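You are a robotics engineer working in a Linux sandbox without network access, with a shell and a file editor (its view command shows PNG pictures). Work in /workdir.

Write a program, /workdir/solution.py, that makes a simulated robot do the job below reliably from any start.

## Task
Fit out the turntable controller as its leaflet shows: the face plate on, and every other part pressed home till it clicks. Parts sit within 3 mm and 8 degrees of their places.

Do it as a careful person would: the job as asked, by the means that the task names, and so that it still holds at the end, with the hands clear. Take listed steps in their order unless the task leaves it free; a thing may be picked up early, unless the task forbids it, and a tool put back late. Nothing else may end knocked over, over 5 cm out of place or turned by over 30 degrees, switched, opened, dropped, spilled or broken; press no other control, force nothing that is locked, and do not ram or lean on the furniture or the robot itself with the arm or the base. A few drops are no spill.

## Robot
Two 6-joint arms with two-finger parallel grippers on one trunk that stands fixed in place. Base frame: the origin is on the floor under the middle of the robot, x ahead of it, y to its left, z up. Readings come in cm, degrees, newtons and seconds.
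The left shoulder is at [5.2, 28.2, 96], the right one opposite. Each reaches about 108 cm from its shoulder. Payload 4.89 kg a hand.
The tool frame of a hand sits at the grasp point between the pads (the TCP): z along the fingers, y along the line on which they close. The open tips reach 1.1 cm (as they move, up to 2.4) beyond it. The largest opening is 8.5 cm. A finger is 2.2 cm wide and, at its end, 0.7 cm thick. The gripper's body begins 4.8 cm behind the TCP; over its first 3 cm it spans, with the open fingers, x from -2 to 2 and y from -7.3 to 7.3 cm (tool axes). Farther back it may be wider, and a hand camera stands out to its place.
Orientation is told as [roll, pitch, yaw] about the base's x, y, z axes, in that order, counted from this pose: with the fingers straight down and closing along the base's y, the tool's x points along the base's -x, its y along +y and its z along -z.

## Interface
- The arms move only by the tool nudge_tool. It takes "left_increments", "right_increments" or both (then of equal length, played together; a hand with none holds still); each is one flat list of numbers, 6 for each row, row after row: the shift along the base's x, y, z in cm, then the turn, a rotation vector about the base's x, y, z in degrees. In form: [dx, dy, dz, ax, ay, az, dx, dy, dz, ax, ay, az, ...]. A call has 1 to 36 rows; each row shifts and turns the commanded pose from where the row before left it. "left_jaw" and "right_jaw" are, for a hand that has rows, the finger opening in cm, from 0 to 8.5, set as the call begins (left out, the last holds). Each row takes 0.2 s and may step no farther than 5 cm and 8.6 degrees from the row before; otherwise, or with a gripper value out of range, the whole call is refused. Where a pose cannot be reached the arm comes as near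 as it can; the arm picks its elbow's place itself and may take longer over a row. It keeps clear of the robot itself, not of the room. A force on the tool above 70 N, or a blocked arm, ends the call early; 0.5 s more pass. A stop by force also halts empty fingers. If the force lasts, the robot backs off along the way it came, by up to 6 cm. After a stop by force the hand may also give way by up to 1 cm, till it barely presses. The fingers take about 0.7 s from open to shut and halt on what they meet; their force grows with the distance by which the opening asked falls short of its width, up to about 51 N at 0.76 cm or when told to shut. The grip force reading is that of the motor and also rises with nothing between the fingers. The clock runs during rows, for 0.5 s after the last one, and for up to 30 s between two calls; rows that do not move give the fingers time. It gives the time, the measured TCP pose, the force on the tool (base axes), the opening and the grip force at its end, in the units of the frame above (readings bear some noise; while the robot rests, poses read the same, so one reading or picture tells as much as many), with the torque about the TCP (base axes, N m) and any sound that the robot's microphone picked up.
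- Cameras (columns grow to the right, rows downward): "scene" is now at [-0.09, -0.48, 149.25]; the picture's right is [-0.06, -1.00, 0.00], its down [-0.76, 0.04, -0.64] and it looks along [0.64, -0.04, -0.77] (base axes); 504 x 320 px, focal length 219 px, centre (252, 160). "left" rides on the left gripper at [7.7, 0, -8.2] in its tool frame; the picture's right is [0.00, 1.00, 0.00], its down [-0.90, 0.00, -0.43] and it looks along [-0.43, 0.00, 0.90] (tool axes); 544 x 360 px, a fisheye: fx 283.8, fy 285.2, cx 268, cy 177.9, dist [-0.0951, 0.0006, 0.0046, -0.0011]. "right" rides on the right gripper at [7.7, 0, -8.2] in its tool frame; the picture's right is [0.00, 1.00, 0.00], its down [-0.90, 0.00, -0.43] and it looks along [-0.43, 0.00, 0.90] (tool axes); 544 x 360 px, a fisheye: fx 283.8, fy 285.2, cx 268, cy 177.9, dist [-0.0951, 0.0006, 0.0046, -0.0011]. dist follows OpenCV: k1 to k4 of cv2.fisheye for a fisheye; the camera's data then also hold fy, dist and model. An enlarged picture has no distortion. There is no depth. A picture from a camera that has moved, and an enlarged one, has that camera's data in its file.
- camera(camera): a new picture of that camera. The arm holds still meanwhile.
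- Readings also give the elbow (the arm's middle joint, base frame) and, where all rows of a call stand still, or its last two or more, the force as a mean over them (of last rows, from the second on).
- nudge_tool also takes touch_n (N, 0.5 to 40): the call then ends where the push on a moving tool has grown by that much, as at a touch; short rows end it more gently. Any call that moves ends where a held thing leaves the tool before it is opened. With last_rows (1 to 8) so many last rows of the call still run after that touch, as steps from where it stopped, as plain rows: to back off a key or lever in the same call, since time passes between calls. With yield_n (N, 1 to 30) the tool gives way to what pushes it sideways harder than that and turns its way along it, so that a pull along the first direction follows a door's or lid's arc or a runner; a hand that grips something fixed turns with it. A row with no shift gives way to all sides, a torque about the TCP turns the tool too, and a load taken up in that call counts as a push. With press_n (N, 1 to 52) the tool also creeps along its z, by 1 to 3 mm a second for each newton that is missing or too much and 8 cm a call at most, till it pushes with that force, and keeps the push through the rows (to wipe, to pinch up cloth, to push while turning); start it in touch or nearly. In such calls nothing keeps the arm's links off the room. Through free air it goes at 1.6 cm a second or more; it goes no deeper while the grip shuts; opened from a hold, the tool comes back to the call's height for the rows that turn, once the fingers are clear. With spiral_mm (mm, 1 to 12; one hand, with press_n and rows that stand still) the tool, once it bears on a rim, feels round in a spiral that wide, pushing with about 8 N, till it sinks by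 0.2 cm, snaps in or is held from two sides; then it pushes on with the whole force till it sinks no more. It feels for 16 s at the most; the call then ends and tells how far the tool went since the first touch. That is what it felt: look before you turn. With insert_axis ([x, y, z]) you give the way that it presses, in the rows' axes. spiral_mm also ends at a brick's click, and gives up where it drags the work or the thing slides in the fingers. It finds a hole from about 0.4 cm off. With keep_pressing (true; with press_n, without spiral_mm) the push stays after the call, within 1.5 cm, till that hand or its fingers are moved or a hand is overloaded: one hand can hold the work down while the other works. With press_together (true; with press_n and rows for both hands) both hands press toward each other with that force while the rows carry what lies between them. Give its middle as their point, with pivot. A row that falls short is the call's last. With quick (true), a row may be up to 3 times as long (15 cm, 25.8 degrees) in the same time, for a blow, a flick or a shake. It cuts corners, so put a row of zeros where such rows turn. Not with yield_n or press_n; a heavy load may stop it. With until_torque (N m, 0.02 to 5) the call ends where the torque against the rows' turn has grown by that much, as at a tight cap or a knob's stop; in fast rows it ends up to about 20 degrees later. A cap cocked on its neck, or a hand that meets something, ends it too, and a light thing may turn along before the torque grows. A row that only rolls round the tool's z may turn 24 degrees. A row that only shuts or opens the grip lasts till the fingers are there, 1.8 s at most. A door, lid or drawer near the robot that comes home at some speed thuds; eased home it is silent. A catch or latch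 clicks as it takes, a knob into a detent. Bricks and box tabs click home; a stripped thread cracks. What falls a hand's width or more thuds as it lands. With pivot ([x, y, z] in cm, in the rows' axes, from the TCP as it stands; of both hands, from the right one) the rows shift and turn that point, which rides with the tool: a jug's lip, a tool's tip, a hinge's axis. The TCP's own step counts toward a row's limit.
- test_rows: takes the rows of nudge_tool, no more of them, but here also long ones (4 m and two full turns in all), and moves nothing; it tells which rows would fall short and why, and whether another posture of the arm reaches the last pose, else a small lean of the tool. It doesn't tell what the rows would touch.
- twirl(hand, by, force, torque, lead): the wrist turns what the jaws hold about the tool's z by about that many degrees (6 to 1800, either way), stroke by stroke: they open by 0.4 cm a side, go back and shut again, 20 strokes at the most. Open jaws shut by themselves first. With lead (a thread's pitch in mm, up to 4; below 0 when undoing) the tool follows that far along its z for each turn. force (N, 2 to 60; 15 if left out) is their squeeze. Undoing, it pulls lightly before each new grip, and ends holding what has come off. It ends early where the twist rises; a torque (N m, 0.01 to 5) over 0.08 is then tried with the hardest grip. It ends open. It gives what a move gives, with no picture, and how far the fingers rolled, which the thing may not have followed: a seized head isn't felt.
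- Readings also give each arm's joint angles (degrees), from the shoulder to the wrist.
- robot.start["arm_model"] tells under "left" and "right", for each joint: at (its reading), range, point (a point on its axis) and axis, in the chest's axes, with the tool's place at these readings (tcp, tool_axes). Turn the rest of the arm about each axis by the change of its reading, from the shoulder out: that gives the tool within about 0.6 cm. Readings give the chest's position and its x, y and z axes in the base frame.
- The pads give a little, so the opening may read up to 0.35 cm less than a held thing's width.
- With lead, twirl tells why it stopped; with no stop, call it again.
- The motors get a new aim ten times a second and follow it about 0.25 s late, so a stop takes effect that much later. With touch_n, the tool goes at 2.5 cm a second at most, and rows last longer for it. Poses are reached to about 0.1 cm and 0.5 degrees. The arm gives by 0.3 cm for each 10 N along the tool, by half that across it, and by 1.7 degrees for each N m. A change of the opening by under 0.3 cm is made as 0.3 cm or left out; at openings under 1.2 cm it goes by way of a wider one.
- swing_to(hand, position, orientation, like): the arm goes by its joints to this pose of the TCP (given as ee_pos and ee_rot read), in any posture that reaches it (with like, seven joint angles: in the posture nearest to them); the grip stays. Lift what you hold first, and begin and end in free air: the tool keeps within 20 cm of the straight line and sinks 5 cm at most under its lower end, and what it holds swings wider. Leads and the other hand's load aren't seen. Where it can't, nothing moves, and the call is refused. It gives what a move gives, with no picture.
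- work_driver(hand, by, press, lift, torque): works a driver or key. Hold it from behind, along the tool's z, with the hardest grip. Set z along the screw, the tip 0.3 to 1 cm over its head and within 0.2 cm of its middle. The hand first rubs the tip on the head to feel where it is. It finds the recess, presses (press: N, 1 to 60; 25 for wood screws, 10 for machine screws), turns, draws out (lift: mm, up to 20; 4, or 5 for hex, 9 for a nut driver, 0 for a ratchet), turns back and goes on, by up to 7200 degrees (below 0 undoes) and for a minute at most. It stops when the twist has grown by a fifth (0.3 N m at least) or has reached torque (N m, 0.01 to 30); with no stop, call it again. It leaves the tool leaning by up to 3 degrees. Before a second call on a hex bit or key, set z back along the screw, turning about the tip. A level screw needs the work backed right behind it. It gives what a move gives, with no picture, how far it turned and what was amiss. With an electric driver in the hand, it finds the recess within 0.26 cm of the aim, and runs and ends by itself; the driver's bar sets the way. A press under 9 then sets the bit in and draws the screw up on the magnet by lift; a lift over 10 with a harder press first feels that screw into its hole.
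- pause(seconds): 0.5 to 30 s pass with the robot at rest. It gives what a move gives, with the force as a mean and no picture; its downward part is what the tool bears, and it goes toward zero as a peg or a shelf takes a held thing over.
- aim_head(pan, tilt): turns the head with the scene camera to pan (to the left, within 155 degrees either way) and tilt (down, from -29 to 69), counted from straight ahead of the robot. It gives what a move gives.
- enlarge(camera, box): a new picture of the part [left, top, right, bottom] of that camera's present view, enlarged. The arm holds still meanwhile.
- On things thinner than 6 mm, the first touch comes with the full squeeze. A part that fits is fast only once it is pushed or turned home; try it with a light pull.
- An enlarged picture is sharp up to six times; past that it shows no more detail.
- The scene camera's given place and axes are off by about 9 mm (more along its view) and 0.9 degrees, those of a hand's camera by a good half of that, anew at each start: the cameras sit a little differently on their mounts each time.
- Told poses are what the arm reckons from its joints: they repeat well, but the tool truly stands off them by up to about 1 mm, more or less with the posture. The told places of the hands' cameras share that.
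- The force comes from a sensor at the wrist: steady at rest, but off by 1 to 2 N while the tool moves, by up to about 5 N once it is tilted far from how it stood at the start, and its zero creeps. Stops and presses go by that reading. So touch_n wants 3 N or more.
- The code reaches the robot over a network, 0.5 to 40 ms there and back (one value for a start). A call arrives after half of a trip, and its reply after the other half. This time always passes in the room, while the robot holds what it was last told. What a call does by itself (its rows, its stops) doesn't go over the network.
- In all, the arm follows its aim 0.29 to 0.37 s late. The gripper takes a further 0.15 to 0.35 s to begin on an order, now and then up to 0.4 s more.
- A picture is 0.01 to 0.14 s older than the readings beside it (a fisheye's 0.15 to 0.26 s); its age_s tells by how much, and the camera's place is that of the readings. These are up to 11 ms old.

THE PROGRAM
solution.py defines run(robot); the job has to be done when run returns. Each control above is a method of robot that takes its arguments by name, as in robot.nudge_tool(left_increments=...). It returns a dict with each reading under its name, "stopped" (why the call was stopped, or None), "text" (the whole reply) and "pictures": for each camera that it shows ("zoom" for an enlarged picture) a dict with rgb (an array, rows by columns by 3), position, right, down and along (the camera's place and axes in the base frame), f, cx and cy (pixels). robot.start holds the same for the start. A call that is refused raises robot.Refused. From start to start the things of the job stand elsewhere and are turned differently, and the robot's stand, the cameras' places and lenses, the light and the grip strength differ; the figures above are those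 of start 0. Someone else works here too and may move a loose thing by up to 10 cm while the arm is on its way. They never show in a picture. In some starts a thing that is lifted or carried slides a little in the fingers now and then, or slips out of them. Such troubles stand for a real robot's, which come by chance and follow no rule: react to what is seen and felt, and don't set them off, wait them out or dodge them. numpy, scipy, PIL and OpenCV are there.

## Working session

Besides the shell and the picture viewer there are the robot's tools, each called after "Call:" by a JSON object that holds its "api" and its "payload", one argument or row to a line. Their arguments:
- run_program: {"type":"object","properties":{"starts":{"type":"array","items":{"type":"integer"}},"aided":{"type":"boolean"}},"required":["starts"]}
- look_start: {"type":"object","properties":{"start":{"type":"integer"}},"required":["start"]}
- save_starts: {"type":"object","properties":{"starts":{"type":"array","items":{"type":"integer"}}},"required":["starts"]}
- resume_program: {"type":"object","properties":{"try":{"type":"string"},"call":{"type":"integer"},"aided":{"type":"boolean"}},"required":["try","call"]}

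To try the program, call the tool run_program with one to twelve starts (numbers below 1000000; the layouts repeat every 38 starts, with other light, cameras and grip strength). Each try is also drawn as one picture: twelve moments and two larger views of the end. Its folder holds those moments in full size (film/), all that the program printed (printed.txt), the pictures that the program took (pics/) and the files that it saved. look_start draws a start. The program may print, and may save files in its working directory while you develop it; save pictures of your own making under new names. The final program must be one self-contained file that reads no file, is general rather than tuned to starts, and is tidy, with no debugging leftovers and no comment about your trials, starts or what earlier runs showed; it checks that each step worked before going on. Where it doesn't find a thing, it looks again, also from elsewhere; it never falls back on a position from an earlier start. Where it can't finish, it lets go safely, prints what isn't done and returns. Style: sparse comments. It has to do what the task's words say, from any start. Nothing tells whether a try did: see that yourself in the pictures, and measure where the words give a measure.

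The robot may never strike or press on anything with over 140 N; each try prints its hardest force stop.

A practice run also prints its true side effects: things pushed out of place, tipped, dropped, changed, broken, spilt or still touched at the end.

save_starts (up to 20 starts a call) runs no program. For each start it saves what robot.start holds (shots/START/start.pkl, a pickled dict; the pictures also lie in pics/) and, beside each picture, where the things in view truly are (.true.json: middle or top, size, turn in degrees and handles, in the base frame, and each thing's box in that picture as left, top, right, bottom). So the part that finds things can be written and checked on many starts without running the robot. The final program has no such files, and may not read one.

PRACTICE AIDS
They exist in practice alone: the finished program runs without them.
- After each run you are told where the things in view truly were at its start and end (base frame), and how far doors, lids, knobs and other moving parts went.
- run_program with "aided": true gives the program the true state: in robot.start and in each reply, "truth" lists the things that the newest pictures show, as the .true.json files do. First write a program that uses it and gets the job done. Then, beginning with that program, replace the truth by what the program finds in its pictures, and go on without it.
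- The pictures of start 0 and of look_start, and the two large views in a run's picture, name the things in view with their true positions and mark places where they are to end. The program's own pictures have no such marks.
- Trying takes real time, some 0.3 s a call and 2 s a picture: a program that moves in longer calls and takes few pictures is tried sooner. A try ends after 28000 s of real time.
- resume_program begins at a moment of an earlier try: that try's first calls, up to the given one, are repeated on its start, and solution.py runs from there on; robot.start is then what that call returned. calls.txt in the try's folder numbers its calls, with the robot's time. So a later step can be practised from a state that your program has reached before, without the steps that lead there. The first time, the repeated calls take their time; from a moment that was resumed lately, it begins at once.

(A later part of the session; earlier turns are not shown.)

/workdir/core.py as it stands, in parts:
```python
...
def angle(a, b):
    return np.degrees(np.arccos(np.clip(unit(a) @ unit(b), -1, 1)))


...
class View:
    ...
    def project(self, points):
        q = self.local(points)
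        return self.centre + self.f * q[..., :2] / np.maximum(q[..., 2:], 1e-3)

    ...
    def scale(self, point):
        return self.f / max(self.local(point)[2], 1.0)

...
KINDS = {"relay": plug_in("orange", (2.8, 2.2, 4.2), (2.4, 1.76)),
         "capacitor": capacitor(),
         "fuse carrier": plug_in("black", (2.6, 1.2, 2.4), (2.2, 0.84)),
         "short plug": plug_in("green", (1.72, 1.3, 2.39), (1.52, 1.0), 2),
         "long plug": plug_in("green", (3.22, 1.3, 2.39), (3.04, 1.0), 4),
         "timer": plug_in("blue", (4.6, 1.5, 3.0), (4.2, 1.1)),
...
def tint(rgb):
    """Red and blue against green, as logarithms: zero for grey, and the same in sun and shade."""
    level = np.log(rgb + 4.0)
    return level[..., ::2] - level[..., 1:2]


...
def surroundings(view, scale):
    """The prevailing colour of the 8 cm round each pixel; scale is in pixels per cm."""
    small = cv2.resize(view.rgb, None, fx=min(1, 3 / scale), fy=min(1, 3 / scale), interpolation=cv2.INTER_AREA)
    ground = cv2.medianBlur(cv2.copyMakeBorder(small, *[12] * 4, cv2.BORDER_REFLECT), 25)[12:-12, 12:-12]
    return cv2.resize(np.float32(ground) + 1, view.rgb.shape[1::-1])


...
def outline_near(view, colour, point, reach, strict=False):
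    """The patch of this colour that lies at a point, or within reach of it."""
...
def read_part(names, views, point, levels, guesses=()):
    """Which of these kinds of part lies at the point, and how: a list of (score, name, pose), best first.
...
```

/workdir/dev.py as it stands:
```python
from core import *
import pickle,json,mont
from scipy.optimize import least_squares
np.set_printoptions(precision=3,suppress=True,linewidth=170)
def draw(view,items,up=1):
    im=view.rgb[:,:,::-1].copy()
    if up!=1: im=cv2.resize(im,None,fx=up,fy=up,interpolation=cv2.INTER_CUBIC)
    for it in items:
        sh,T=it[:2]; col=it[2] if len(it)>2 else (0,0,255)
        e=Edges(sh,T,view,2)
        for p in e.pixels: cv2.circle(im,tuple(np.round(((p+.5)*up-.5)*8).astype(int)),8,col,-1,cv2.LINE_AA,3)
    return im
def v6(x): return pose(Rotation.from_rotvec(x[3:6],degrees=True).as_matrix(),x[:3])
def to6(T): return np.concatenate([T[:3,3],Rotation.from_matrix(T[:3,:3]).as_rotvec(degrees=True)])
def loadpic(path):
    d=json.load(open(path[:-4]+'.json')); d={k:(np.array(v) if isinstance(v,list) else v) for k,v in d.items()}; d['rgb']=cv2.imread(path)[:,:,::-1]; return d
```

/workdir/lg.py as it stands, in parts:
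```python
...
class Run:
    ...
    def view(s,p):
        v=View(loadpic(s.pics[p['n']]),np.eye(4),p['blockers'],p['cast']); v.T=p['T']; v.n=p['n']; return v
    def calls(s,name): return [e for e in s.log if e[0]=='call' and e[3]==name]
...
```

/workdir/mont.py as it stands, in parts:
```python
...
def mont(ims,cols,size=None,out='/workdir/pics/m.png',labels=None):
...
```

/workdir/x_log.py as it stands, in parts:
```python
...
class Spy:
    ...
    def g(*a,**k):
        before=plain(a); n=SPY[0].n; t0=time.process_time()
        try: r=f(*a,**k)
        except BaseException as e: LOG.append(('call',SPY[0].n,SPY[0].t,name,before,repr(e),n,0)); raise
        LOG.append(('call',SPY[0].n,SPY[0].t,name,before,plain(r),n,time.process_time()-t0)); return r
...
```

View /workdir/pics/m.png

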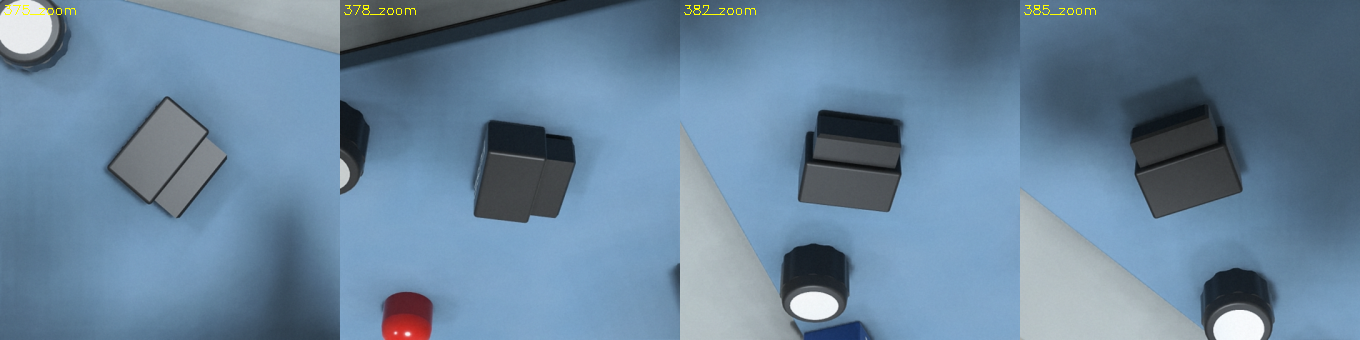

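```bash
cd /workdir && cat src/g_colour.py | sed -n 1,82p; cat u6.py | head -30; python3 tr.py runs/028_start1539 | grep calib;  python3 tr.py runs/028_start1539 331 343 | cut -c1-120
```

```text
# ---------------------------------------------------------------- colours

BOARD_TINT = np.array([-0.23, 0.16])
HUES = {"red": (0, 24), "orange": (-52, 26), "green": (-148, 30), "purple": (70, 38), "blue": (130, 24)}


def tint(rgb):
    """Red and blue against green, as logarithms: zero for grey, and the same in sun and shade."""
    level = np.log(rgb + 4.0)
    return level[..., ::2] - level[..., 1:2]


def colour_cast(view, board):
    """A camera's cast, from the commonest tint on the work board; the old value where little of that shows."""
    points = carry(board, [(x, y, 0) for x in range(-29, 30) for y in range(-13, 14)])
    pixels = view.project(points)
    seen = view.shows(pixels) & ~hidden(points, view.eye, view.blockers)
    tints = tint(view.sample(pixels[None])[0]) - BOARD_TINT
    tints = tints[seen & (np.linalg.norm(tints, axis=1) < 0.27)]
    alike = np.linalg.norm(tints[:, None] - tints, axis=2) < 0.06
    if alike.sum(1).max(initial=0) < 80:
        return view.cast
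    return np.median(tints[alike[alike.sum(1).argmax()]], axis=0)


def surroundings(view, scale):
    """The prevailing colour of the 8 cm round each pixel; scale is in pixels per cm."""
    small = cv2.resize(view.rgb, None, fx=min(1, 3 / scale), fy=min(1, 3 / scale), interpolation=cv2.INTER_AREA)
    ground = cv2.medianBlur(cv2.copyMakeBorder(small, *[12] * 4, cv2.BORDER_REFLECT), 25)[12:-12, 12:-12]
    return cv2.resize(np.float32(ground) + 1, view.rgb.shape[1::-1])


def colour_mask(view, colour, scale, strict=False):
    """The pixels of a colour; in a view that tells what is new, only the new ones. Strict leaves out shadows."""
    tints = tint(cv2.GaussianBlur(view.soft, (0, 0), 0.8)) - view.cast
    u, v = tints[..., 0], tints[..., 1]
    depth = np.hypot(u, v)
    if colour == "board":
        mask = np.linalg.norm(tints - 0.95 * BOARD_TINT, axis=2) < 0.13
    elif colour in ("white", "black") and view.news is not None:
        mask = depth < (0.19 if colour == "white" else np.interp(view.soft.max(2), (25, 55), (0.6, 0.22)))
    elif colour == "white":
        mask = (depth < 0.12) & (view.soft.mean(2) > 70)
    elif colour == "black":
        ground, dark = surroundings(view, scale), 0.42 if strict else 0.6
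        ratio = view.soft.mean(2) / ground.mean(2)
        greyer = (tint(ground) - view.cast - tints) @ unit(BOARD_TINT) > 0.14
        mask = ((depth < 0.17) & (ratio < np.where(greyer, 0.88, dark))) | ((depth < 0.5) & (ratio < 0.6 * dark))
    else:
        hue, width = HUES[colour]
        mask = (np.abs((np.degrees(np.arctan2(v, u)) - hue + 180) % 360 - 180) < width) & (depth > 0.27)
        if colour == "blue":
            mask &= v + 0.45 * u > 0.16
    return np.uint8(mask if view.news is None else mask & (view.news > strict))


def blobs(mask, scale, thin=0.2):
    """The outlines of a mask's patches, without anything thinner than so many cm."""
    size = 2 * int(thin * scale / 2) + 1
    mask = cv2.morphologyEx(mask, cv2.MORPH_CLOSE, np.ones((3, 3), np.uint8))
    for outline in cv2.findContours(mask, cv2.RETR_EXTERNAL, cv2.CHAIN_APPROX_NONE)[0]:
        if cv2.contourArea(outline) > 0.02 * scale ** 2:
            cv2.drawContours(mask, [outline], 0, 1, -1)
    mask = cv2.morphologyEx(mask, cv2.MORPH_OPEN, cv2.getStructuringElement(cv2.MORPH_ELLIPSE, (size, size)))
    found = cv2.findContours(mask, cv2.RETR_EXTERNAL, cv2.CHAIN_APPROX_NONE)[0]
    return [c[:, 0].astype(np.float32) for c in found if cv2.contourArea(c) > 0.3 * scale ** 2]


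def footprint(points):
    """The pose and size of the smallest level rectangle round these points, with x along its length."""
    middle, size, yaw = cv2.minAreaRect(np.float32(points[:, :2]))
    return pose(turn(Z, yaw + 90 * (size[1] > size[0])), (*middle, points[:, 2].mean())), np.sort(size)[::-1]


def outline_near(view, colour, point, reach, strict=False):
    """The patch of this colour that lies at a point, or within reach of it."""
    scale, pixel = view.scale(point), tuple(view.project(point))
    found = blobs(colour_mask(view, colour, scale, strict), scale, 0.55 if colour == "black" else 0.2)
    found = [(cv2.pointPolygonTest(cv2.convexHull(c), pixel, True) / scale, c) for c in found]
    inside, outline = max(found, key=lambda pair: pair[0], default=(-99, None))
    return outline if inside > -reach else None
from lg import *
ims=[];lab=[]
for spec in sys.argv[1:]:
    s,n=spec.split(':'); r=Run(s); e=[e for e in r.calls('read_part') if e[1]<=int(n)][-1]
    names,vs,pt,lv=e[4]; vs=[r.view(v) for v in vs]; R=read_part(names,vs,pt,lv); print(spec,[(round(a,2),b,round(angle(T[:3,2],Z))) for a,b,T in R[:4]])
    for v in vs:
        im=draw(v,[(KINDS[R[0][1]].shape,R[0][2])] if R else [])
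        for dk,c in((.6,(0,255,255)),(.42,(0,255,0))):
            o=outline_near(v,KINDS[names[0]].colour,pt,1.5,dk)
            if o is not None: cv2.polylines(im,[np.int32(o)],True,c,1)
        ims.append(im[72:472,72:472]); lab.append(f'{s}:{v.n}')
mont.mont(ims,6,(310,310),labels=lab)
20 calib [-0.28 -0.12 -0.13  0.41 -0.01 -0.3 ] 0.016
193 calib [-0.03 -0.03  0.36 -0.22  0.17 -0.41] 0.017
331   read knob sc 0.48 lead 0.39 tilt 89 [90.28 10.84 75.13]
321 331 inspect black [90.1 10.7 75.5] True
333 488 l12 jaw=8.5 [ 78.75 -13.99  86.37] [ 0. 35. 60.] F [-0. -0.  0.] w 8.51
336 491 l12 jaw=8.5 [ 73.67 -18.14  86.95] [  0. -24.  30.] F [-0. -0. -0.] w 8.51
337   read knob sc 0.21 lead 0.04 tilt 92 [ 77.9  -15.73  75.97]
339 496 l18 jaw=8.5 [ 75.45 -11.19  86.9 ] [  0. -24. -60.] F [-0.  0.  1.] w 8.51
340   read knob sc 0.11 lead 0.08 tilt 92 [ 77.97 -15.68  75.16]
342 499 l8 jaw=8.5 [ 78.08 -13.99  87.92] [ -0.  -8. -90.] F [-1.  0.  1.] w 8.51
343   read knob sc 0.07 lead 0.05 tilt 92 [ 78.04 -15.65  75.11]
331 343 inspect black [ 78.  -15.3  75.5] True
```

```bash
cd /workdir && cat > y5.py <<'E'
from lg import *
ims=[];lab=[]
for spec in sys.argv[1:]:
    s,n=spec.split(':'); r=Run(s); e=[e for e in r.calls('read_part') if e[1]<=int(n)][-1]
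    names,vs,pt,lv=e[4][:4]; vs=[r.view(v) for v in vs]; R=read_part(names,vs,pt,lv); print(spec,[(round(a,2),b,round(angle(T[:3,2],Z))) for a,b,T in R[:4]],vs[0].cast)
    for v in vs:
        im=draw(v,[(KINDS[R[0][1]].shape,R[0][2])] if R else [])
        for dk,c in((False,(0,255,255)),(True,(0,255,0))):
            o=outline_near(v,KINDS[names[0]].colour,pt,1.5,dk)
            if o is not None: cv2.polylines(im,[np.int32(o)],True,c,2)
        ims.append(im[72:472,72:472]); lab.append(f'{s}:{v.n}')
        px=np.int32(v.project(pt)); rgb=v.soft[px[1],px[0]]; g=surroundings(v,v.scale(pt))[px[1],px[0]]
        print(v.n,rgb.round(),g.round(),(tint(rgb)-v.cast).round(2),(tint(g)-v.cast).round(2),'ratio %.2f'%(rgb.mean()/g.mean()))
mont.mont(ims,4,(340,340),labels=lab)
E
python3 y5.py runs/028_start1539:343
```

```text
runs/028_start1539:343 [(np.float64(0.07), 'knob', 92), (np.float64(0.07), 'knob', 92), (np.float64(0.03), 'fuse carrier', 2), (np.float64(-0.04), 'fuse carrier', 6)] [-0.054  0.03 ]
334 [124. 131. 135.] [113. 146. 175.] [0. 0.] [-0.19  0.15] ratio 0.90
337 [65. 68. 70.] [116. 152. 183.] [0.02 0.01] [-0.2   0.16] ratio 0.45
340 [82. 87. 91.] [118. 156. 183.] [-0.01  0.01] [-0.21  0.13] ratio 0.57
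343 [63. 66. 68.] [ 76. 100. 122.] [0.02 0.  ] [-0.2   0.17] ratio 0.66
```

View /workdir/pics/m.png

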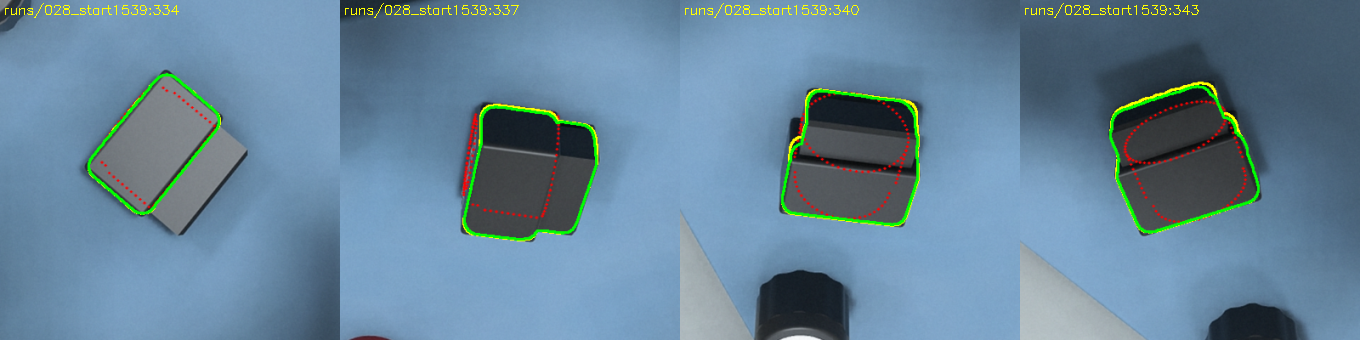

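```bash
cd /workdir && ls src && wc -l src/*.py && cat src/g_colour.py
```

```text
a_head.py
b_shape.py
c_view.py
d_models.py
e_arm.py
f_room.py
g_colour.py
h_pose.py
i_find.py
j_hand.py
k_bench.py
l_plan.py
m_work.py
    69 src/a_head.py
   119 src/b_shape.py
   137 src/c_view.py
   100 src/d_models.py
    74 src/e_arm.py
    91 src/f_room.py
    82 src/g_colour.py
   132 src/h_pose.py
   261 src/i_find.py
   111 src/j_hand.py
   381 src/k_bench.py
   321 src/l_plan.py
   386 src/m_work.py
  2264 total

# ---------------------------------------------------------------- colours

BOARD_TINT = np.array([-0.23, 0.16])
HUES = {"red": (0, 24), "orange": (-52, 26), "green": (-148, 30), "purple": (70, 38), "blue": (130, 24)}


def tint(rgb):
    """Red and blue against green, as logarithms: zero for grey, and the same in sun and shade."""
    level = np.log(rgb + 4.0)
    return level[..., ::2] - level[..., 1:2]


def colour_cast(view, board):
    """A camera's cast, from the commonest tint on the work board; the old value where little of that shows."""
    points = carry(board, [(x, y, 0) for x in range(-29, 30) for y in range(-13, 14)])
    pixels = view.project(points)
    seen = view.shows(pixels) & ~hidden(points, view.eye, view.blockers)
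    tints = tint(view.sample(pixels[None])[0]) - BOARD_TINT
    tints = tints[seen & (np.linalg.norm(tints, axis=1) < 0.27)]
    alike = np.linalg.norm(tints[:, None] - tints, axis=2) < 0.06
    if alike.sum(1).max(initial=0) < 80:
        return view.cast
    return np.median(tints[alike[alike.sum(1).argmax()]], axis=0)


def surroundings(view, scale):
    """The prevailing colour of the 8 cm round each pixel; scale is in pixels per cm."""
    small = cv2.resize(view.rgb, None, fx=min(1, 3 / scale), fy=min(1, 3 / scale), interpolation=cv2.INTER_AREA)
    ground = cv2.medianBlur(cv2.copyMakeBorder(small, *[12] * 4, cv2.BORDER_REFLECT), 25)[12:-12, 12:-12]
    return cv2.resize(np.float32(ground) + 1, view.rgb.shape[1::-1])


def colour_mask(view, colour, scale, strict=False):
    """The pixels of a colour; in a view that tells what is new, only the new ones. Strict leaves out shadows."""
    tints = tint(cv2.GaussianBlur(view.soft, (0, 0), 0.8)) - view.cast
    u, v = tints[..., 0], tints[..., 1]
    depth = np.hypot(u, v)
    if colour == "board":
        mask = np.linalg.norm(tints - 0.95 * BOARD_TINT, axis=2) < 0.13
    elif colour in ("white", "black") and view.news is not None:
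        mask = depth < (0.19 if colour == "white" else np.interp(view.soft.max(2), (25, 55), (0.6, 0.22)))
    elif colour == "white":
        mask = (depth < 0.12) & (view.soft.mean(2) > 70)
    elif colour == "black":
        ground, dark = surroundings(view, scale), 0.42 if strict else 0.6
        ratio = view.soft.mean(2) / ground.mean(2)
        greyer = (tint(ground) - view.cast - tints) @ unit(BOARD_TINT) > 0.14
        mask = ((depth < 0.17) & (ratio < np.where(greyer, 0.88, dark))) | ((depth < 0.5) & (ratio < 0.6 * dark))
    else:
        hue, width = HUES[colour]
        mask = (np.abs((np.degrees(np.arctan2(v, u)) - hue + 180) % 360 - 180) < width) & (depth > 0.27)
        if colour == "blue":
            mask &= v + 0.45 * u > 0.16
    return np.uint8(mask if view.news is None else mask & (view.news > strict))


def blobs(mask, scale, thin=0.2):
    """The outlines of a mask's patches, without anything thinner than so many cm."""
    size = 2 * int(thin * scale / 2) + 1
    mask = cv2.morphologyEx(mask, cv2.MORPH_CLOSE, np.ones((3, 3), np.uint8))
    for outline in cv2.findContours(mask, cv2.RETR_EXTERNAL, cv2.CHAIN_APPROX_NONE)[0]:
        if cv2.contourArea(outline) > 0.02 * scale ** 2:
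            cv2.drawContours(mask, [outline], 0, 1, -1)
    mask = cv2.morphologyEx(mask, cv2.MORPH_OPEN, cv2.getStructuringElement(cv2.MORPH_ELLIPSE, (size, size)))
    found = cv2.findContours(mask, cv2.RETR_EXTERNAL, cv2.CHAIN_APPROX_NONE)[0]
    return [c[:, 0].astype(np.float32) for c in found if cv2.contourArea(c) > 0.3 * scale ** 2]


def footprint(points):
    """The pose and size of the smallest level rectangle round these points, with x along its length."""
    middle, size, yaw = cv2.minAreaRect(np.float32(points[:, :2]))
    return pose(turn(Z, yaw + 90 * (size[1] > size[0])), (*middle, points[:, 2].mean())), np.sort(size)[::-1]


def outline_near(view, colour, point, reach, strict=False):
    """The patch of this colour that lies at a point, or within reach of it."""
    scale, pixel = view.scale(point), tuple(view.project(point))
    found = blobs(colour_mask(view, colour, scale, strict), scale, 0.55 if colour == "black" else 0.2)
    found = [(cv2.pointPolygonTest(cv2.convexHull(c), pixel, True) / scale, c) for c in found]
    inside, outline = max(found, key=lambda pair: pair[0], default=(-99, None))
    return outline if inside > -reach else None
```

```bash
cd /workdir && cat src/h_pose.py
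```

```text
# ---------------------------------------------------------------- how a part lies

def resting_turns(kind):
    """The ways in which a part can rest on a level top, heading aside."""
    turns = [np.eye(3), turn(X, 90), turn(X, 180)]
    return turns if kind.round else turns + [turn(Y, 90)]


def trial_turns(kind):
    """Orientations to try, and which of them are resting ones."""
    resting = [turn(Z, yaw) @ R for R in resting_turns(kind) for yaw in range(0, 360, 6)]
    n = np.arange(500)
    angles = np.column_stack([n * 137.508, np.degrees(np.arccos(1 - (2 * n + 1) / len(n))), 0 * n])
    angles = np.vstack([angles + (0, 0, roll) for roll in range(0, 1 if kind.round else 180, 10)])
    turns = np.concatenate([resting, Rotation.from_euler("ZYZ", angles, degrees=True).as_matrix()])
    return turns, np.arange(len(turns)) < len(resting)


def apart(kind, R, others):
    """The angles between one orientation and others, counting a part's symmetry."""
    agree = others[..., :, 2] @ R[:, 2]
    if not kind.round:
        agree = np.minimum(agree, np.abs(others[..., :, 0] @ R[:, 0]))
    return np.degrees(np.arccos(np.clip(agree, -1, 1)))


def touching_planes(view, outline):
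    """Planes through the camera that touch an outline, as rows of normal and offset."""
    t = np.arange(24) * np.pi / 12
    ways = np.column_stack([np.cos(t), np.sin(t)])
    reach = outline @ ways.T
    normals = unit(np.column_stack([view.f * ways, ways @ view.centre - reach.max(0)])) @ view.T[:3, :3].T
    return np.column_stack([normals, normals @ view.eye])[view.shows(outline[reach.argmax(0)], 1)]


def loss(gap):
    """A patch may be too large, by a shadow or a neighbour, more often than too small."""
    return np.log1p((gap / 0.06) ** 2) * np.where(gap > 0, 1, 1.5)


def likely_poses(kind, planes, count):
    """The poses, each unlike the others, in which a part fills the space between the planes best."""
    turns, resting = trial_turns(kind)
    normals = planes[:, :3]
    room = planes[:, 3] - (np.float32(normals @ turns) @ np.float32(kind.corners.T)).max(2)
    weight = np.ones_like(room)
    for width in (0.3, 0.15, 0.08, 0.08):
        H = (weight @ (normals[:, :, None] * normals[:, None]).reshape(-1, 9)).reshape(-1, 3, 3)
        places = np.linalg.solve(H + 1e-9 * np.eye(3), ((weight * room) @ normals)[..., None])[..., 0]
        gap = room - places @ normals.T
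        weight = np.where(gap > 0, 1, 1.5) / (1 + (gap / width) ** 2)
    cost, poses = loss(gap).mean(1), []
    for free in (resting.copy(), ~resting):
        for _ in range(count):
            if free.any():
                best = np.flatnonzero(free)[cost[free].argmin()]
                poses.append(pose(turns[best], places[best]))
                free &= apart(kind, turns[best], turns) > 25
    return poses


def at_rest(kind, T):
    """The resting pose nearest to T, and how far it is turned from T."""
    up = T[2, :3]
    ways = [Z, -Z] + ([unit(up * (1, 1, 0))] if kind.round else [X, -X, Y, -Y])
    way = T[:3, :3] @ max(ways, key=lambda w: w @ up)
    R = swing(way, Z) @ T[:3, :3]
    return pose(R, carry(T, kind.middle) - R @ kind.middle), angle(way, Z)


def lowest(kind, T):
    return carry(T, kind.corners)[:, 2].min()


def end_marks(kind, T, view):
    """How well the ends that face the camera agree with a light top and a plain foot: -1 to 1."""
    facing = unit(view.eye - T[:3, 3]) @ T[:3, 2]
    if kind.colour not in ("purple", "black") or not kind.round or abs(facing) < 0.2:
        return 0.0
    t = np.arange(12) * np.pi / 6
    ring = 0.55 * np.column_stack([np.cos(t), np.sin(t), 0 * t]) + (0, 0, kind.size[2] * (facing > 0))
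    pixels, scale = view.project(carry(T, ring))[None], view.scale(T[:3, 3])
    if kind.colour == "purple":
        light = view.sample(pixels, colour_mask(view, "purple", scale)) == 0
    else:
        light = view.sample(pixels).mean(2) > 0.68 * view.sample(pixels, surroundings(view, scale)).mean(2)
    return (2 * light.mean() - 1) * np.sign(facing)


def twins(kind, T):
    """The poses that give a part much the same outline as pose T."""
    turns = [np.eye(3), turn(X, 180)]
    if kind.colour == "white":
        turns += [turn(Y, 180), turn(Z, 180)]
    elif not kind.round and abs(kind.size[0] - kind.size[2]) < 0.9:
        turns += [turn(Y, 90), turn(Y, -90)]
    return [T @ pose(R, kind.middle - R @ kind.middle) for R in turns]


def read_part(names, views, point, levels, guesses=()):
    """Which of these kinds of part lies at the point, and how: a list of (score, name, pose), best first.

    levels: the heights on which it may rest. Guesses come with a part that fell among the chassis' fittings.
    """
    colour, fallen = KINDS[names[0]].colour, bool(guesses)
    bounds = []
    for strict in (False, True) if colour == "black" or fallen else (False,):
        outlines = [(v, outline_near(v, colour, point, 1.5, strict)) for v in views]
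        planes = [touching_planes(v, outline) for v, outline in outlines if outline is not None]
        if len(planes) > 1 and sum(map(len, planes)) > 12:
            bounds.append(np.vstack(planes))
    readings = []
    for name in names:
        kind, tried = KINDS[name], []
        starts = [T for planes in bounds for T in likely_poses(kind, planes, 3)]
        if fallen:
            starts = [U for T in starts for U in twins(kind, T) if colour != "white" or U[2, 2] > 0]
            starts += [T for T in guesses if np.linalg.norm(carry(T, kind.middle) - point) < kind.radius + 0.5]
        for T in starts:
            if any(np.linalg.norm(T - U) < 0.2 for U in tried):
                continue
            tried.append(T)
            T, support = match(kind.shape, T, views, (0.25, 0.14, 0.08, 0.04, 0.025)[not fallen:], (0.5, 15))
            corners = carry(T, kind.corners)
            misfit = min((loss(p[:, 3] - (p[:, :3] @ corners.T).max(1)).mean() for p in bounds), default=3)
            adrift = np.abs(lowest(kind, T) - np.array(levels)).min()
            adrift *= not (fallen and levels[0] < lowest(kind, T) < levels[1])
            score = support - (0.06 if fallen else 0.12) * misfit - 0.2 * min(adrift, 1)
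            score -= (0.02 if fallen else 0.06) * min(at_rest(kind, T)[1] / 8, 1)
            readings.append((score + 0.1 * np.mean([end_marks(kind, T, v) for v in views]), name, T))
    return sorted(readings, key=lambda reading: -reading[0])
```

```bash
cd /workdir && cat src/k_bench.py
```

```text
# ---------------------------------------------------------------- the bench

BENCH_HEIGHT = 75.0
HEADROOM, CARRYING_HEADROOM, MARGIN = 8.0, 1.0, 1.2
DETOURS = [(lift, 0) for lift in (0, 1, 2, 3, 4.5, 6, 9)]
DETOURS += [(5, 8), (16, 0), (12, 14), (10, -10), (22, 8), (22, 22), (20, -14)]


class GiveUp(Exception):
    pass


class Part:
    """A part: at first a coloured patch, after a close look a kind with a pose."""

    def __init__(self, colour, point, name=None, T=None):
        self.colour, self.point, self.name, self.T = colour, point, name, T

    @property
    def kind(self):
        return KINDS[self.name]

    def put(self, T):
        self.T, self.point = T, carry(T, self.kind.middle)

    def boxes(self):
        if self.name:
            return part_boxes(self.kind, self.T)
        if self.colour == "white" and self.T is not None:
            return box(0.8 * Z, (21, 4.6, 1.6), self.T)
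        return box(self.point, (3.4, 3.4, 3.6))


class Bench:
    """Where things are, and how the hands get about and look at them."""

    def __init__(self, robot):
        self.robot = robot
        self.hands = [Hand(robot, "right"), Hand(robot, "left")]
        self.hand = None
        self.board = self.chassis = self.leaflet = None
        self.assembly = CHASSIS
        self.fitted, self.loose, self.cloth = [], [], np.zeros((0, 15))
        self.rays = {}
        self.stations, self.record = [], {}

    @property
    def level(self):
        return self.board[2, 3]

    def ground(self):
        return np.vstack([between((-150, -60, -30), (150, 150, -BOARD_SIZE[2]), self.board),
                          box((0, 0, -5), (*BOARD_SIZE[:2], 10), self.board)])

    def standing(self):
        """What stands on the table and has to be kept clear of; beyond the board's ends nothing is known."""
        boxes = [between((side * 51, y, 0), (side * 120, 70, top), self.board)
                 for side in (-1, 1) for y, top in ((-20, 9), (12, 27))]
        boxes.append(between((-51, 17, 0), (51, 60, 27), self.board) if self.leaflet is None
                     else leaflet_boxes(self.leaflet))
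        if self.chassis is not None:
            boxes += [chassis_boxes(self.chassis)] + [moved(part.boxes(), self.chassis) for part in self.fitted]
        return np.vstack(boxes)

    def clutter(self, but=None):
        return np.vstack([self.cloth] + [part.boxes() for part in self.loose if part is not but])

    def airspace(self, low=False):
        """What a travelling hand has to stay out of."""
        top = CARRYING_HEADROOM if low else HEADROOM
        return np.vstack([self.standing(), self.clutter(), between((-150, -60, -30), (150, 150, top), self.board)])

    def on_chassis(self, point, margin=0.0):
        return (np.abs(carry(inverse(self.chassis), point)[:2]) < np.add((10.5, 7.2), margin)).all()

    def screens(self):
        """The solids that can hide a loose part."""
        solids = [] if self.leaflet is None else as_solids(leaflet_boxes(self.leaflet))
        return solids + ([] if self.chassis is None else self.assembly.placed(self.chassis))

    # -- getting about

    def routes(self, hand, start, goal):
        """Clear ways between two poses in free air, the shortest first. A load is carried low and slowly."""
        room, opening, step = (self.airspace(True), None, 1.6) if hand.load else (self.airspace(), OPEN, 4)

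        def gap(T):
            return clearance(hand.boxes(T, opening), room)[0] if Posture(hand.side, T).ok else -9

        need = min(MARGIN, max(gap(start), -0.5), gap(goal)) - 0.3
        top = max(start[2, 3], goal[2, 3])
        ways = [[pose(T[:3, :3], (*(T[:2, 3] + inward * unit(hand.base[:2] - T[:2, 3])), top + lift))
                 for T in (start, goal)] for lift, inward in DETOURS]
        for way in [[]] + ways:
            stops = [start] + way + [goal]
            poses = [T for a, b in zip(stops, stops[1:]) for T in glide(hand.side, a, b, step)]
            if need > -1 and all(gap(T) >= need for T in poses):
                yield poses

    def over(self, hand, T, opening=None):
        """Pose T, raised till the hand is free to travel."""
        lifts = np.outer(np.arange(0, 14, 0.2), Z)
        gaps = clearance(hand.boxes(T, opening), self.airspace(bool(hand.load)), lifts, MARGIN)
        return shifted(T, lifts[gaps.argmax()])

    def travel(self, hand, goal, jaw=None):
        """Brings a hand to a pose in free air; tells whether it got there."""
        up = self.over(hand, hand.T)
        if up[2, 3] - hand.T[2, 3] > 0.3 and not hand.slide(up):
            return False
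        routes = zip(range(4), self.routes(hand, hand.T, goal))
        poses = next((poses for _, poses in routes if hand.can(poses)), None)
        if poses is None or not hand.send(rows_along(hand.T, poses) + [STILL] * 3, jaw):
            return False
        return np.linalg.norm(hand.T[:3, 3] - goal[:3, 3]) < 1 and np.linalg.norm(turn_between(hand.T, goal)) < 4

    def rest_pose(self, hand):
        for yaw in np.array([15, 45, 75]) * np.sign(hand.base[1]):
            T = pose(upright(yaw), hand.base + turn(Z, yaw) @ (40, 0, 18))
            if self.board is None or (np.abs(carry(inverse(self.board), T[:3, 3])[:2]) > (43, 30)).any():
                break
        return T

    def park(self, hand):
        goal = self.rest_pose(hand)
        if not hand.parked and np.linalg.norm(goal - hand.T) > 1 and not self.travel(hand, goal):
            self.withdraw(hand)
        hand.parked = True

    def withdraw(self, hand):
        """Straight up and back to the rest pose, with no need of a map."""
        goal = self.rest_pose(hand)
        back = 0.2 * (goal[:3, 3] - hand.T[:3, 3]) * (1, 1, 0)
        low = shifted(hand.T, np.clip(goal[2, 3] - hand.T[2, 3], 0, 8) * Z)
        high = pose(hand.T[:3, :3], (*(hand.T[:3, 3] + back)[:2], goal[2, 3]))
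        hand.send(rows_along(hand.T, [low, high] + glide(hand.side, high, goal)))

    def use(self, hand):
        """Makes this the working hand, with the other one out of its way."""
        for other in self.hands:
            if other is not hand:
                self.park(other)
        self.hand = hand
        if not hand.calibrated and self.chassis is not None:
            hand.calibrated = True
            self.calibrate(hand)

    # -- looking

    def viewpoints(self, hand, point, radius, distance):
        for yaw in range(0, 360, 30):
            for lean in (35, 22, 8, -8, -24):
                R = upright(yaw, lean)
                for off in (20, 5, -10) if radius < distance / 4 else (9,):
                    ray = R @ CAMERA[:3, :3] @ turn(X, off) @ Z
                    T = pose(R, point - distance * ray - R @ CAMERA[:3, 3])
                    arm = Posture(hand.side, T)
                    if arm.ok and angle(ray, -Z) < 52:
                        yield T, ray, arm.wrist

    def look(self, point, radius, distance, dislike, hands=None):
        """A view of a point from the reachable pose that dislike(pose, ray) rates lowest, or None."""
        choices = []
        for hand in hands or self.hands:
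            now = Posture(hand.side, hand.T).wrist
            extra = 0 if hand is self.hand else 25 + 0.1 * np.linalg.norm(point - hand.base)
            choices += [(dislike(T, ray) + 0.1 * np.linalg.norm(wrist - now) + extra, hand, T, ray)
                        for T, ray, wrist in self.viewpoints(hand, point, radius, distance)]
        room, screens, refused = self.airspace(), self.screens(), {hand: [] for hand in self.hands}
        corners = point + 0.25 * radius * np.array([Z, X, -X, Y, -Y]) * (1, 1, 0)
        for _, hand, T, ray in sorted(choices, key=lambda choice: choice[0]):
            wrist = carry(T, -HAND * Z)
            if len(refused[hand]) > 5 or any(np.linalg.norm(wrist - other) < 7 for other in refused[hand]):
                continue
            if clearance(hand.boxes(T, OPEN), room)[0] < 0.8:
                continue
            if radius < 10 and hidden(corners, point - distance * ray, screens).mean() > 0.3:
                continue
            self.use(hand)
            if self.travel(hand, T, None if hand.load else OPEN):
                view = hand.photo(point, radius)
                if radius > 10:
                    view.cast = hand.cast = colour_cast(view, self.board)
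                return view
            refused[hand].append(wrist)
        return None

    def overview(self, x, y, hands=None):
        """A wide view of a place on the board, from a direction unlike the earlier ones."""
        rays = self.rays.setdefault((x, y), [])
        view = self.look(carry(self.board, (x, y, 0)), 20, 42, fresh(rays, 14, 25), hands)
        if view:
            rays.append(view.T[:3, 2])
        return view

    def find_board(self):
        best = board_in_scene(self.robot.start["pictures"]["scene"], BENCH_HEIGHT)
        for hand in self.hands:
            self.withdraw(hand)
        for pan in (None, 0, -35, 35, -70, 70):
            if best[0] < (4 if pan is None else 25):
                break
            if pan is not None:
                self.robot.aim_head(pan=pan, tilt=52)
            picture = self.robot.camera(camera="scene")["pictures"]["scene"]
            best = min(best, board_in_scene(picture, BENCH_HEIGHT), key=lambda fit: fit[0])
        if best[0] > 35:
            raise GiveUp("the work board was not found")
        self.board = facing_away(best[1])

    def find_chassis(self, hands=None):
        for x, y in ((0, 0), (0, 0), (-14, 0), (14, 0), (0, 8), (0, -8)):
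            view = self.overview(x, y, hands)
            found = view and find_chassis(self.assembly, [view], self.board)
            if found is not None:
                self.chassis = pose(turn(Z, heading(found)), found[:3, 3])
                return
        raise GiveUp("the chassis was not found")

    def calibrate(self, hand):
        """Finds how the hand's camera sits on its mount, by looking at the chassis from several sides."""
        for _ in range(3):
            middle, poses, views = carry(self.chassis, PCB * Z), [], []

            def dislike(T, ray):
                spin = min([np.linalg.norm(turn_between(T, U)) for U in poses] + [70])
                spread = min([angle(ray, middle - view.eye) for view in views] + [50])
                return max(angle(ray, -Z), 42 if views else 15) - 0.3 * spin - spread

            for _ in range(5):
                view = self.look(middle, 11, 27, dislike, [hand])
                if view:
                    poses.append(hand.T)
                    views.append(view)
            correction, chassis, misfit = calibration(self.assembly, views, self.chassis)
            if misfit < 0.04:
                hand.correction, self.chassis = correction, pose(turn(Z, heading(chassis)), chassis[:3, 3])
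                self.board[2, 3] = chassis[2, 3]
                return
            self.find_chassis([hand])

    def survey(self, wide=False):
        """Maps the board, the leaflet and the cloth, and notes every patch that may be a loose part."""
        end = 29 if wide else 22
        views = [self.overview(x, y) for x, y in ((-end, -4), (-end, 14), (0, 14), (0, -4), (end, -4), (end, 14))]
        views = [view for view in views if view]
        self.board = find_board(views, self.board)
        leaflet = find_leaflet(views, self.board)
        self.leaflet = self.leaflet if leaflet is None else leaflet
        for view in views:
            view.blockers += self.screens()
        self.cloth = cloth_boxes(views, self.board)
        known, self.loose = [part for part in self.loose if part.name], []
        for colour, point, T in sightings(views, self.board, end + 21):
            same = [p for p in known if p.colour == colour and np.linalg.norm(p.point - point) < 1.2]
            self.loose.append(same[0] if same else Part(colour, point, T=T))
            known = [p for p in known if p not in same[:1]]

    def review(self, cover=()):
        """Views of the chassis from the same three stations each time; brings its pose up to date.

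        cover: solids on the chassis that may hide some of it.
        """
        shape = copy.copy(self.assembly)
        shape.solids = shape.solids + list(cover)
        for _ in range(3):
            middle, views, rays = carry(self.chassis, RIM * Z), {}, []
            for n, (hand, T) in enumerate(self.stations):
                self.use(hand)
                if self.travel(hand, T, OPEN):
                    views[n] = hand.photo(middle, 12)
            while len(self.stations) < 3 and len(rays) < 4:
                view = self.look(middle, 12, 27, fresh(rays, 24, 48), [hand for hand, _ in self.stations[:1]])
                rays.append(unit(middle - view.eye) if view else Z)
                if view:
                    views[len(self.stations)] = view
                    self.stations.append((view.hand, view.hand.T))
            T, _ = firm_match(shape, self.chassis, list(views.values()), 0.3, CHASSIS_GIVE, 0.5)
            fits = [match(shape, T, [view], (0.12, 0.07, 0.04, 0.03), (0.2, 0.5)) for view in views.values()]
            if len(fits) > 1 and np.mean([support for _, support in fits]) > 0.47:
                self.chassis = pose(turn(Z, heading(T)), T[:3, 3])
                for view, (seen, _) in zip(views.values(), fits):
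                    view.T, view.chassis = self.chassis @ inverse(seen) @ view.T, self.chassis
                    view.blockers += self.assembly.placed(self.chassis)
                return views
            self.find_chassis()
            self.stations, self.record = [], {}
        raise GiveUp("the chassis cannot be seen well")

    def search_chassis(self, name, views, guesses):
        """Finds a part that has fallen on the chassis, by what has changed there since the last record."""
        for n in views.keys() & self.record.keys():
            views[n].news = changes(self.record[n], views[n])
        views = [view for view in views.values() if view.news is not None]
        point = fallen_at(KINDS[name].colour, views, self.chassis)
        if point is None:
            return False
        part = Part(KINDS[name].colour, point)
        self.loose.insert(0, part)
        if name != "face plate" and point[2] < self.level + PCB:
            return self.inspect(part)
        views += self.close_ups(point, KINDS[name].radius)
        levels = self.level + PCB * (name != "face plate"), self.level + 5.2
        readings = read_part([name], views, point, levels, guesses)
        if name == "face plate":
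            readings = [r for r in read_plate(views, readings[0][2] if readings else guesses[0]) if r[0] > 0.55]
        if not readings:
            self.loose.pop(0)
            return False
        part.name = name
        part.put(readings[0][2])
        return True

    def close_ups(self, point, size):
        rays = []
        for _ in range(3):
            view = self.look(point, size + 2.5, 22 if size < 5 else 28, fresh(rays, 15, 45))
            if view:
                rays.append(unit(point - view.eye))
                view.news = np.zeros(view.rgb.shape[:2], np.uint8)
                view.blockers += self.screens()
                yield view

    def inspect(self, part):
        """Looks closely at a part till its kind and pose are plain. If it isn't there, it is struck off."""
        names = [name for name in KINDS if KINDS[name].colour == part.colour]
        plate = part.colour == "white"
        views, rays, readings, sure = [], [], [], False
        while len(rays) < 4 and not sure:
            view = self.look(part.point, *((12.5, 28) if plate else (4.5, 22)), fresh(rays, 15, 45))
            if view is None:
                break
            rays.append(unit(part.point - view.eye))
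            if not plate:
                outline = outline_near(view, part.colour, part.point, 2.0)
                if outline is None and len(rays) > len(views) + 1:
                    break
                if outline is None:
                    continue
                if not views:
                    part.point = view.on_level(cv2.convexHull(outline)[:, 0].mean(0), part.point[2])
            views.append(view)
            if len(views) > 1:
                levels = (self.level - BOARD_SIZE[2], self.level)
                readings = read_plate(views, part.T) if plate else read_part(names, views, part.point, levels)
                score, ahead = (0.62, 0.04) if plate else (0.25, 0.1)
                sure = bool(readings) and readings[0][0] > score and lead(readings) > ahead
        if readings and readings[0][0] > (0.5 if plate else 0.03):
            part.name = readings[0][1]
            part.put(readings[0][2])
            self.loose = [p for p in self.loose if p is part or p.colour != part.colour
                          or np.linalg.norm(p.point - part.point) > 0.8 * part.kind.radius]
            return True
        self.loose.remove(part)
        return False

    def inspect_round(self, part):
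        """Looks closely at the unread patches beside a part; tells whether there were any."""
        near = [p for p in self.loose if p.name is None and clearance(p.boxes(), part.boxes())[0] < 2.5]
        for patch in near:
            if patch in self.loose:
                self.inspect(patch)
        return bool(near)


def fresh(rays, slant, spread):
    """Rates a first view by how steep it is, later ones by how far they are from the earlier rays."""
    def dislike(_, ray):
        if not rays:
            return 1.5 * max(angle(ray, -Z), slant)
        return -1.5 * min(spread, *(angle(ray, other) for other in rays)) + max(angle(ray, -Z) - spread, 0) / 2
    return dislike


def lead(readings):
    """By how much the best reading beats the best one that tells another story."""
    score, name, T = readings[0]
    rivals = [s for s, other, U in readings[1:]
              if other != name or name == "face plate" or apart(KINDS[name], T[:3, :3], U[:3, :3]) > 20]
    return score - max(rivals, default=-1)
```

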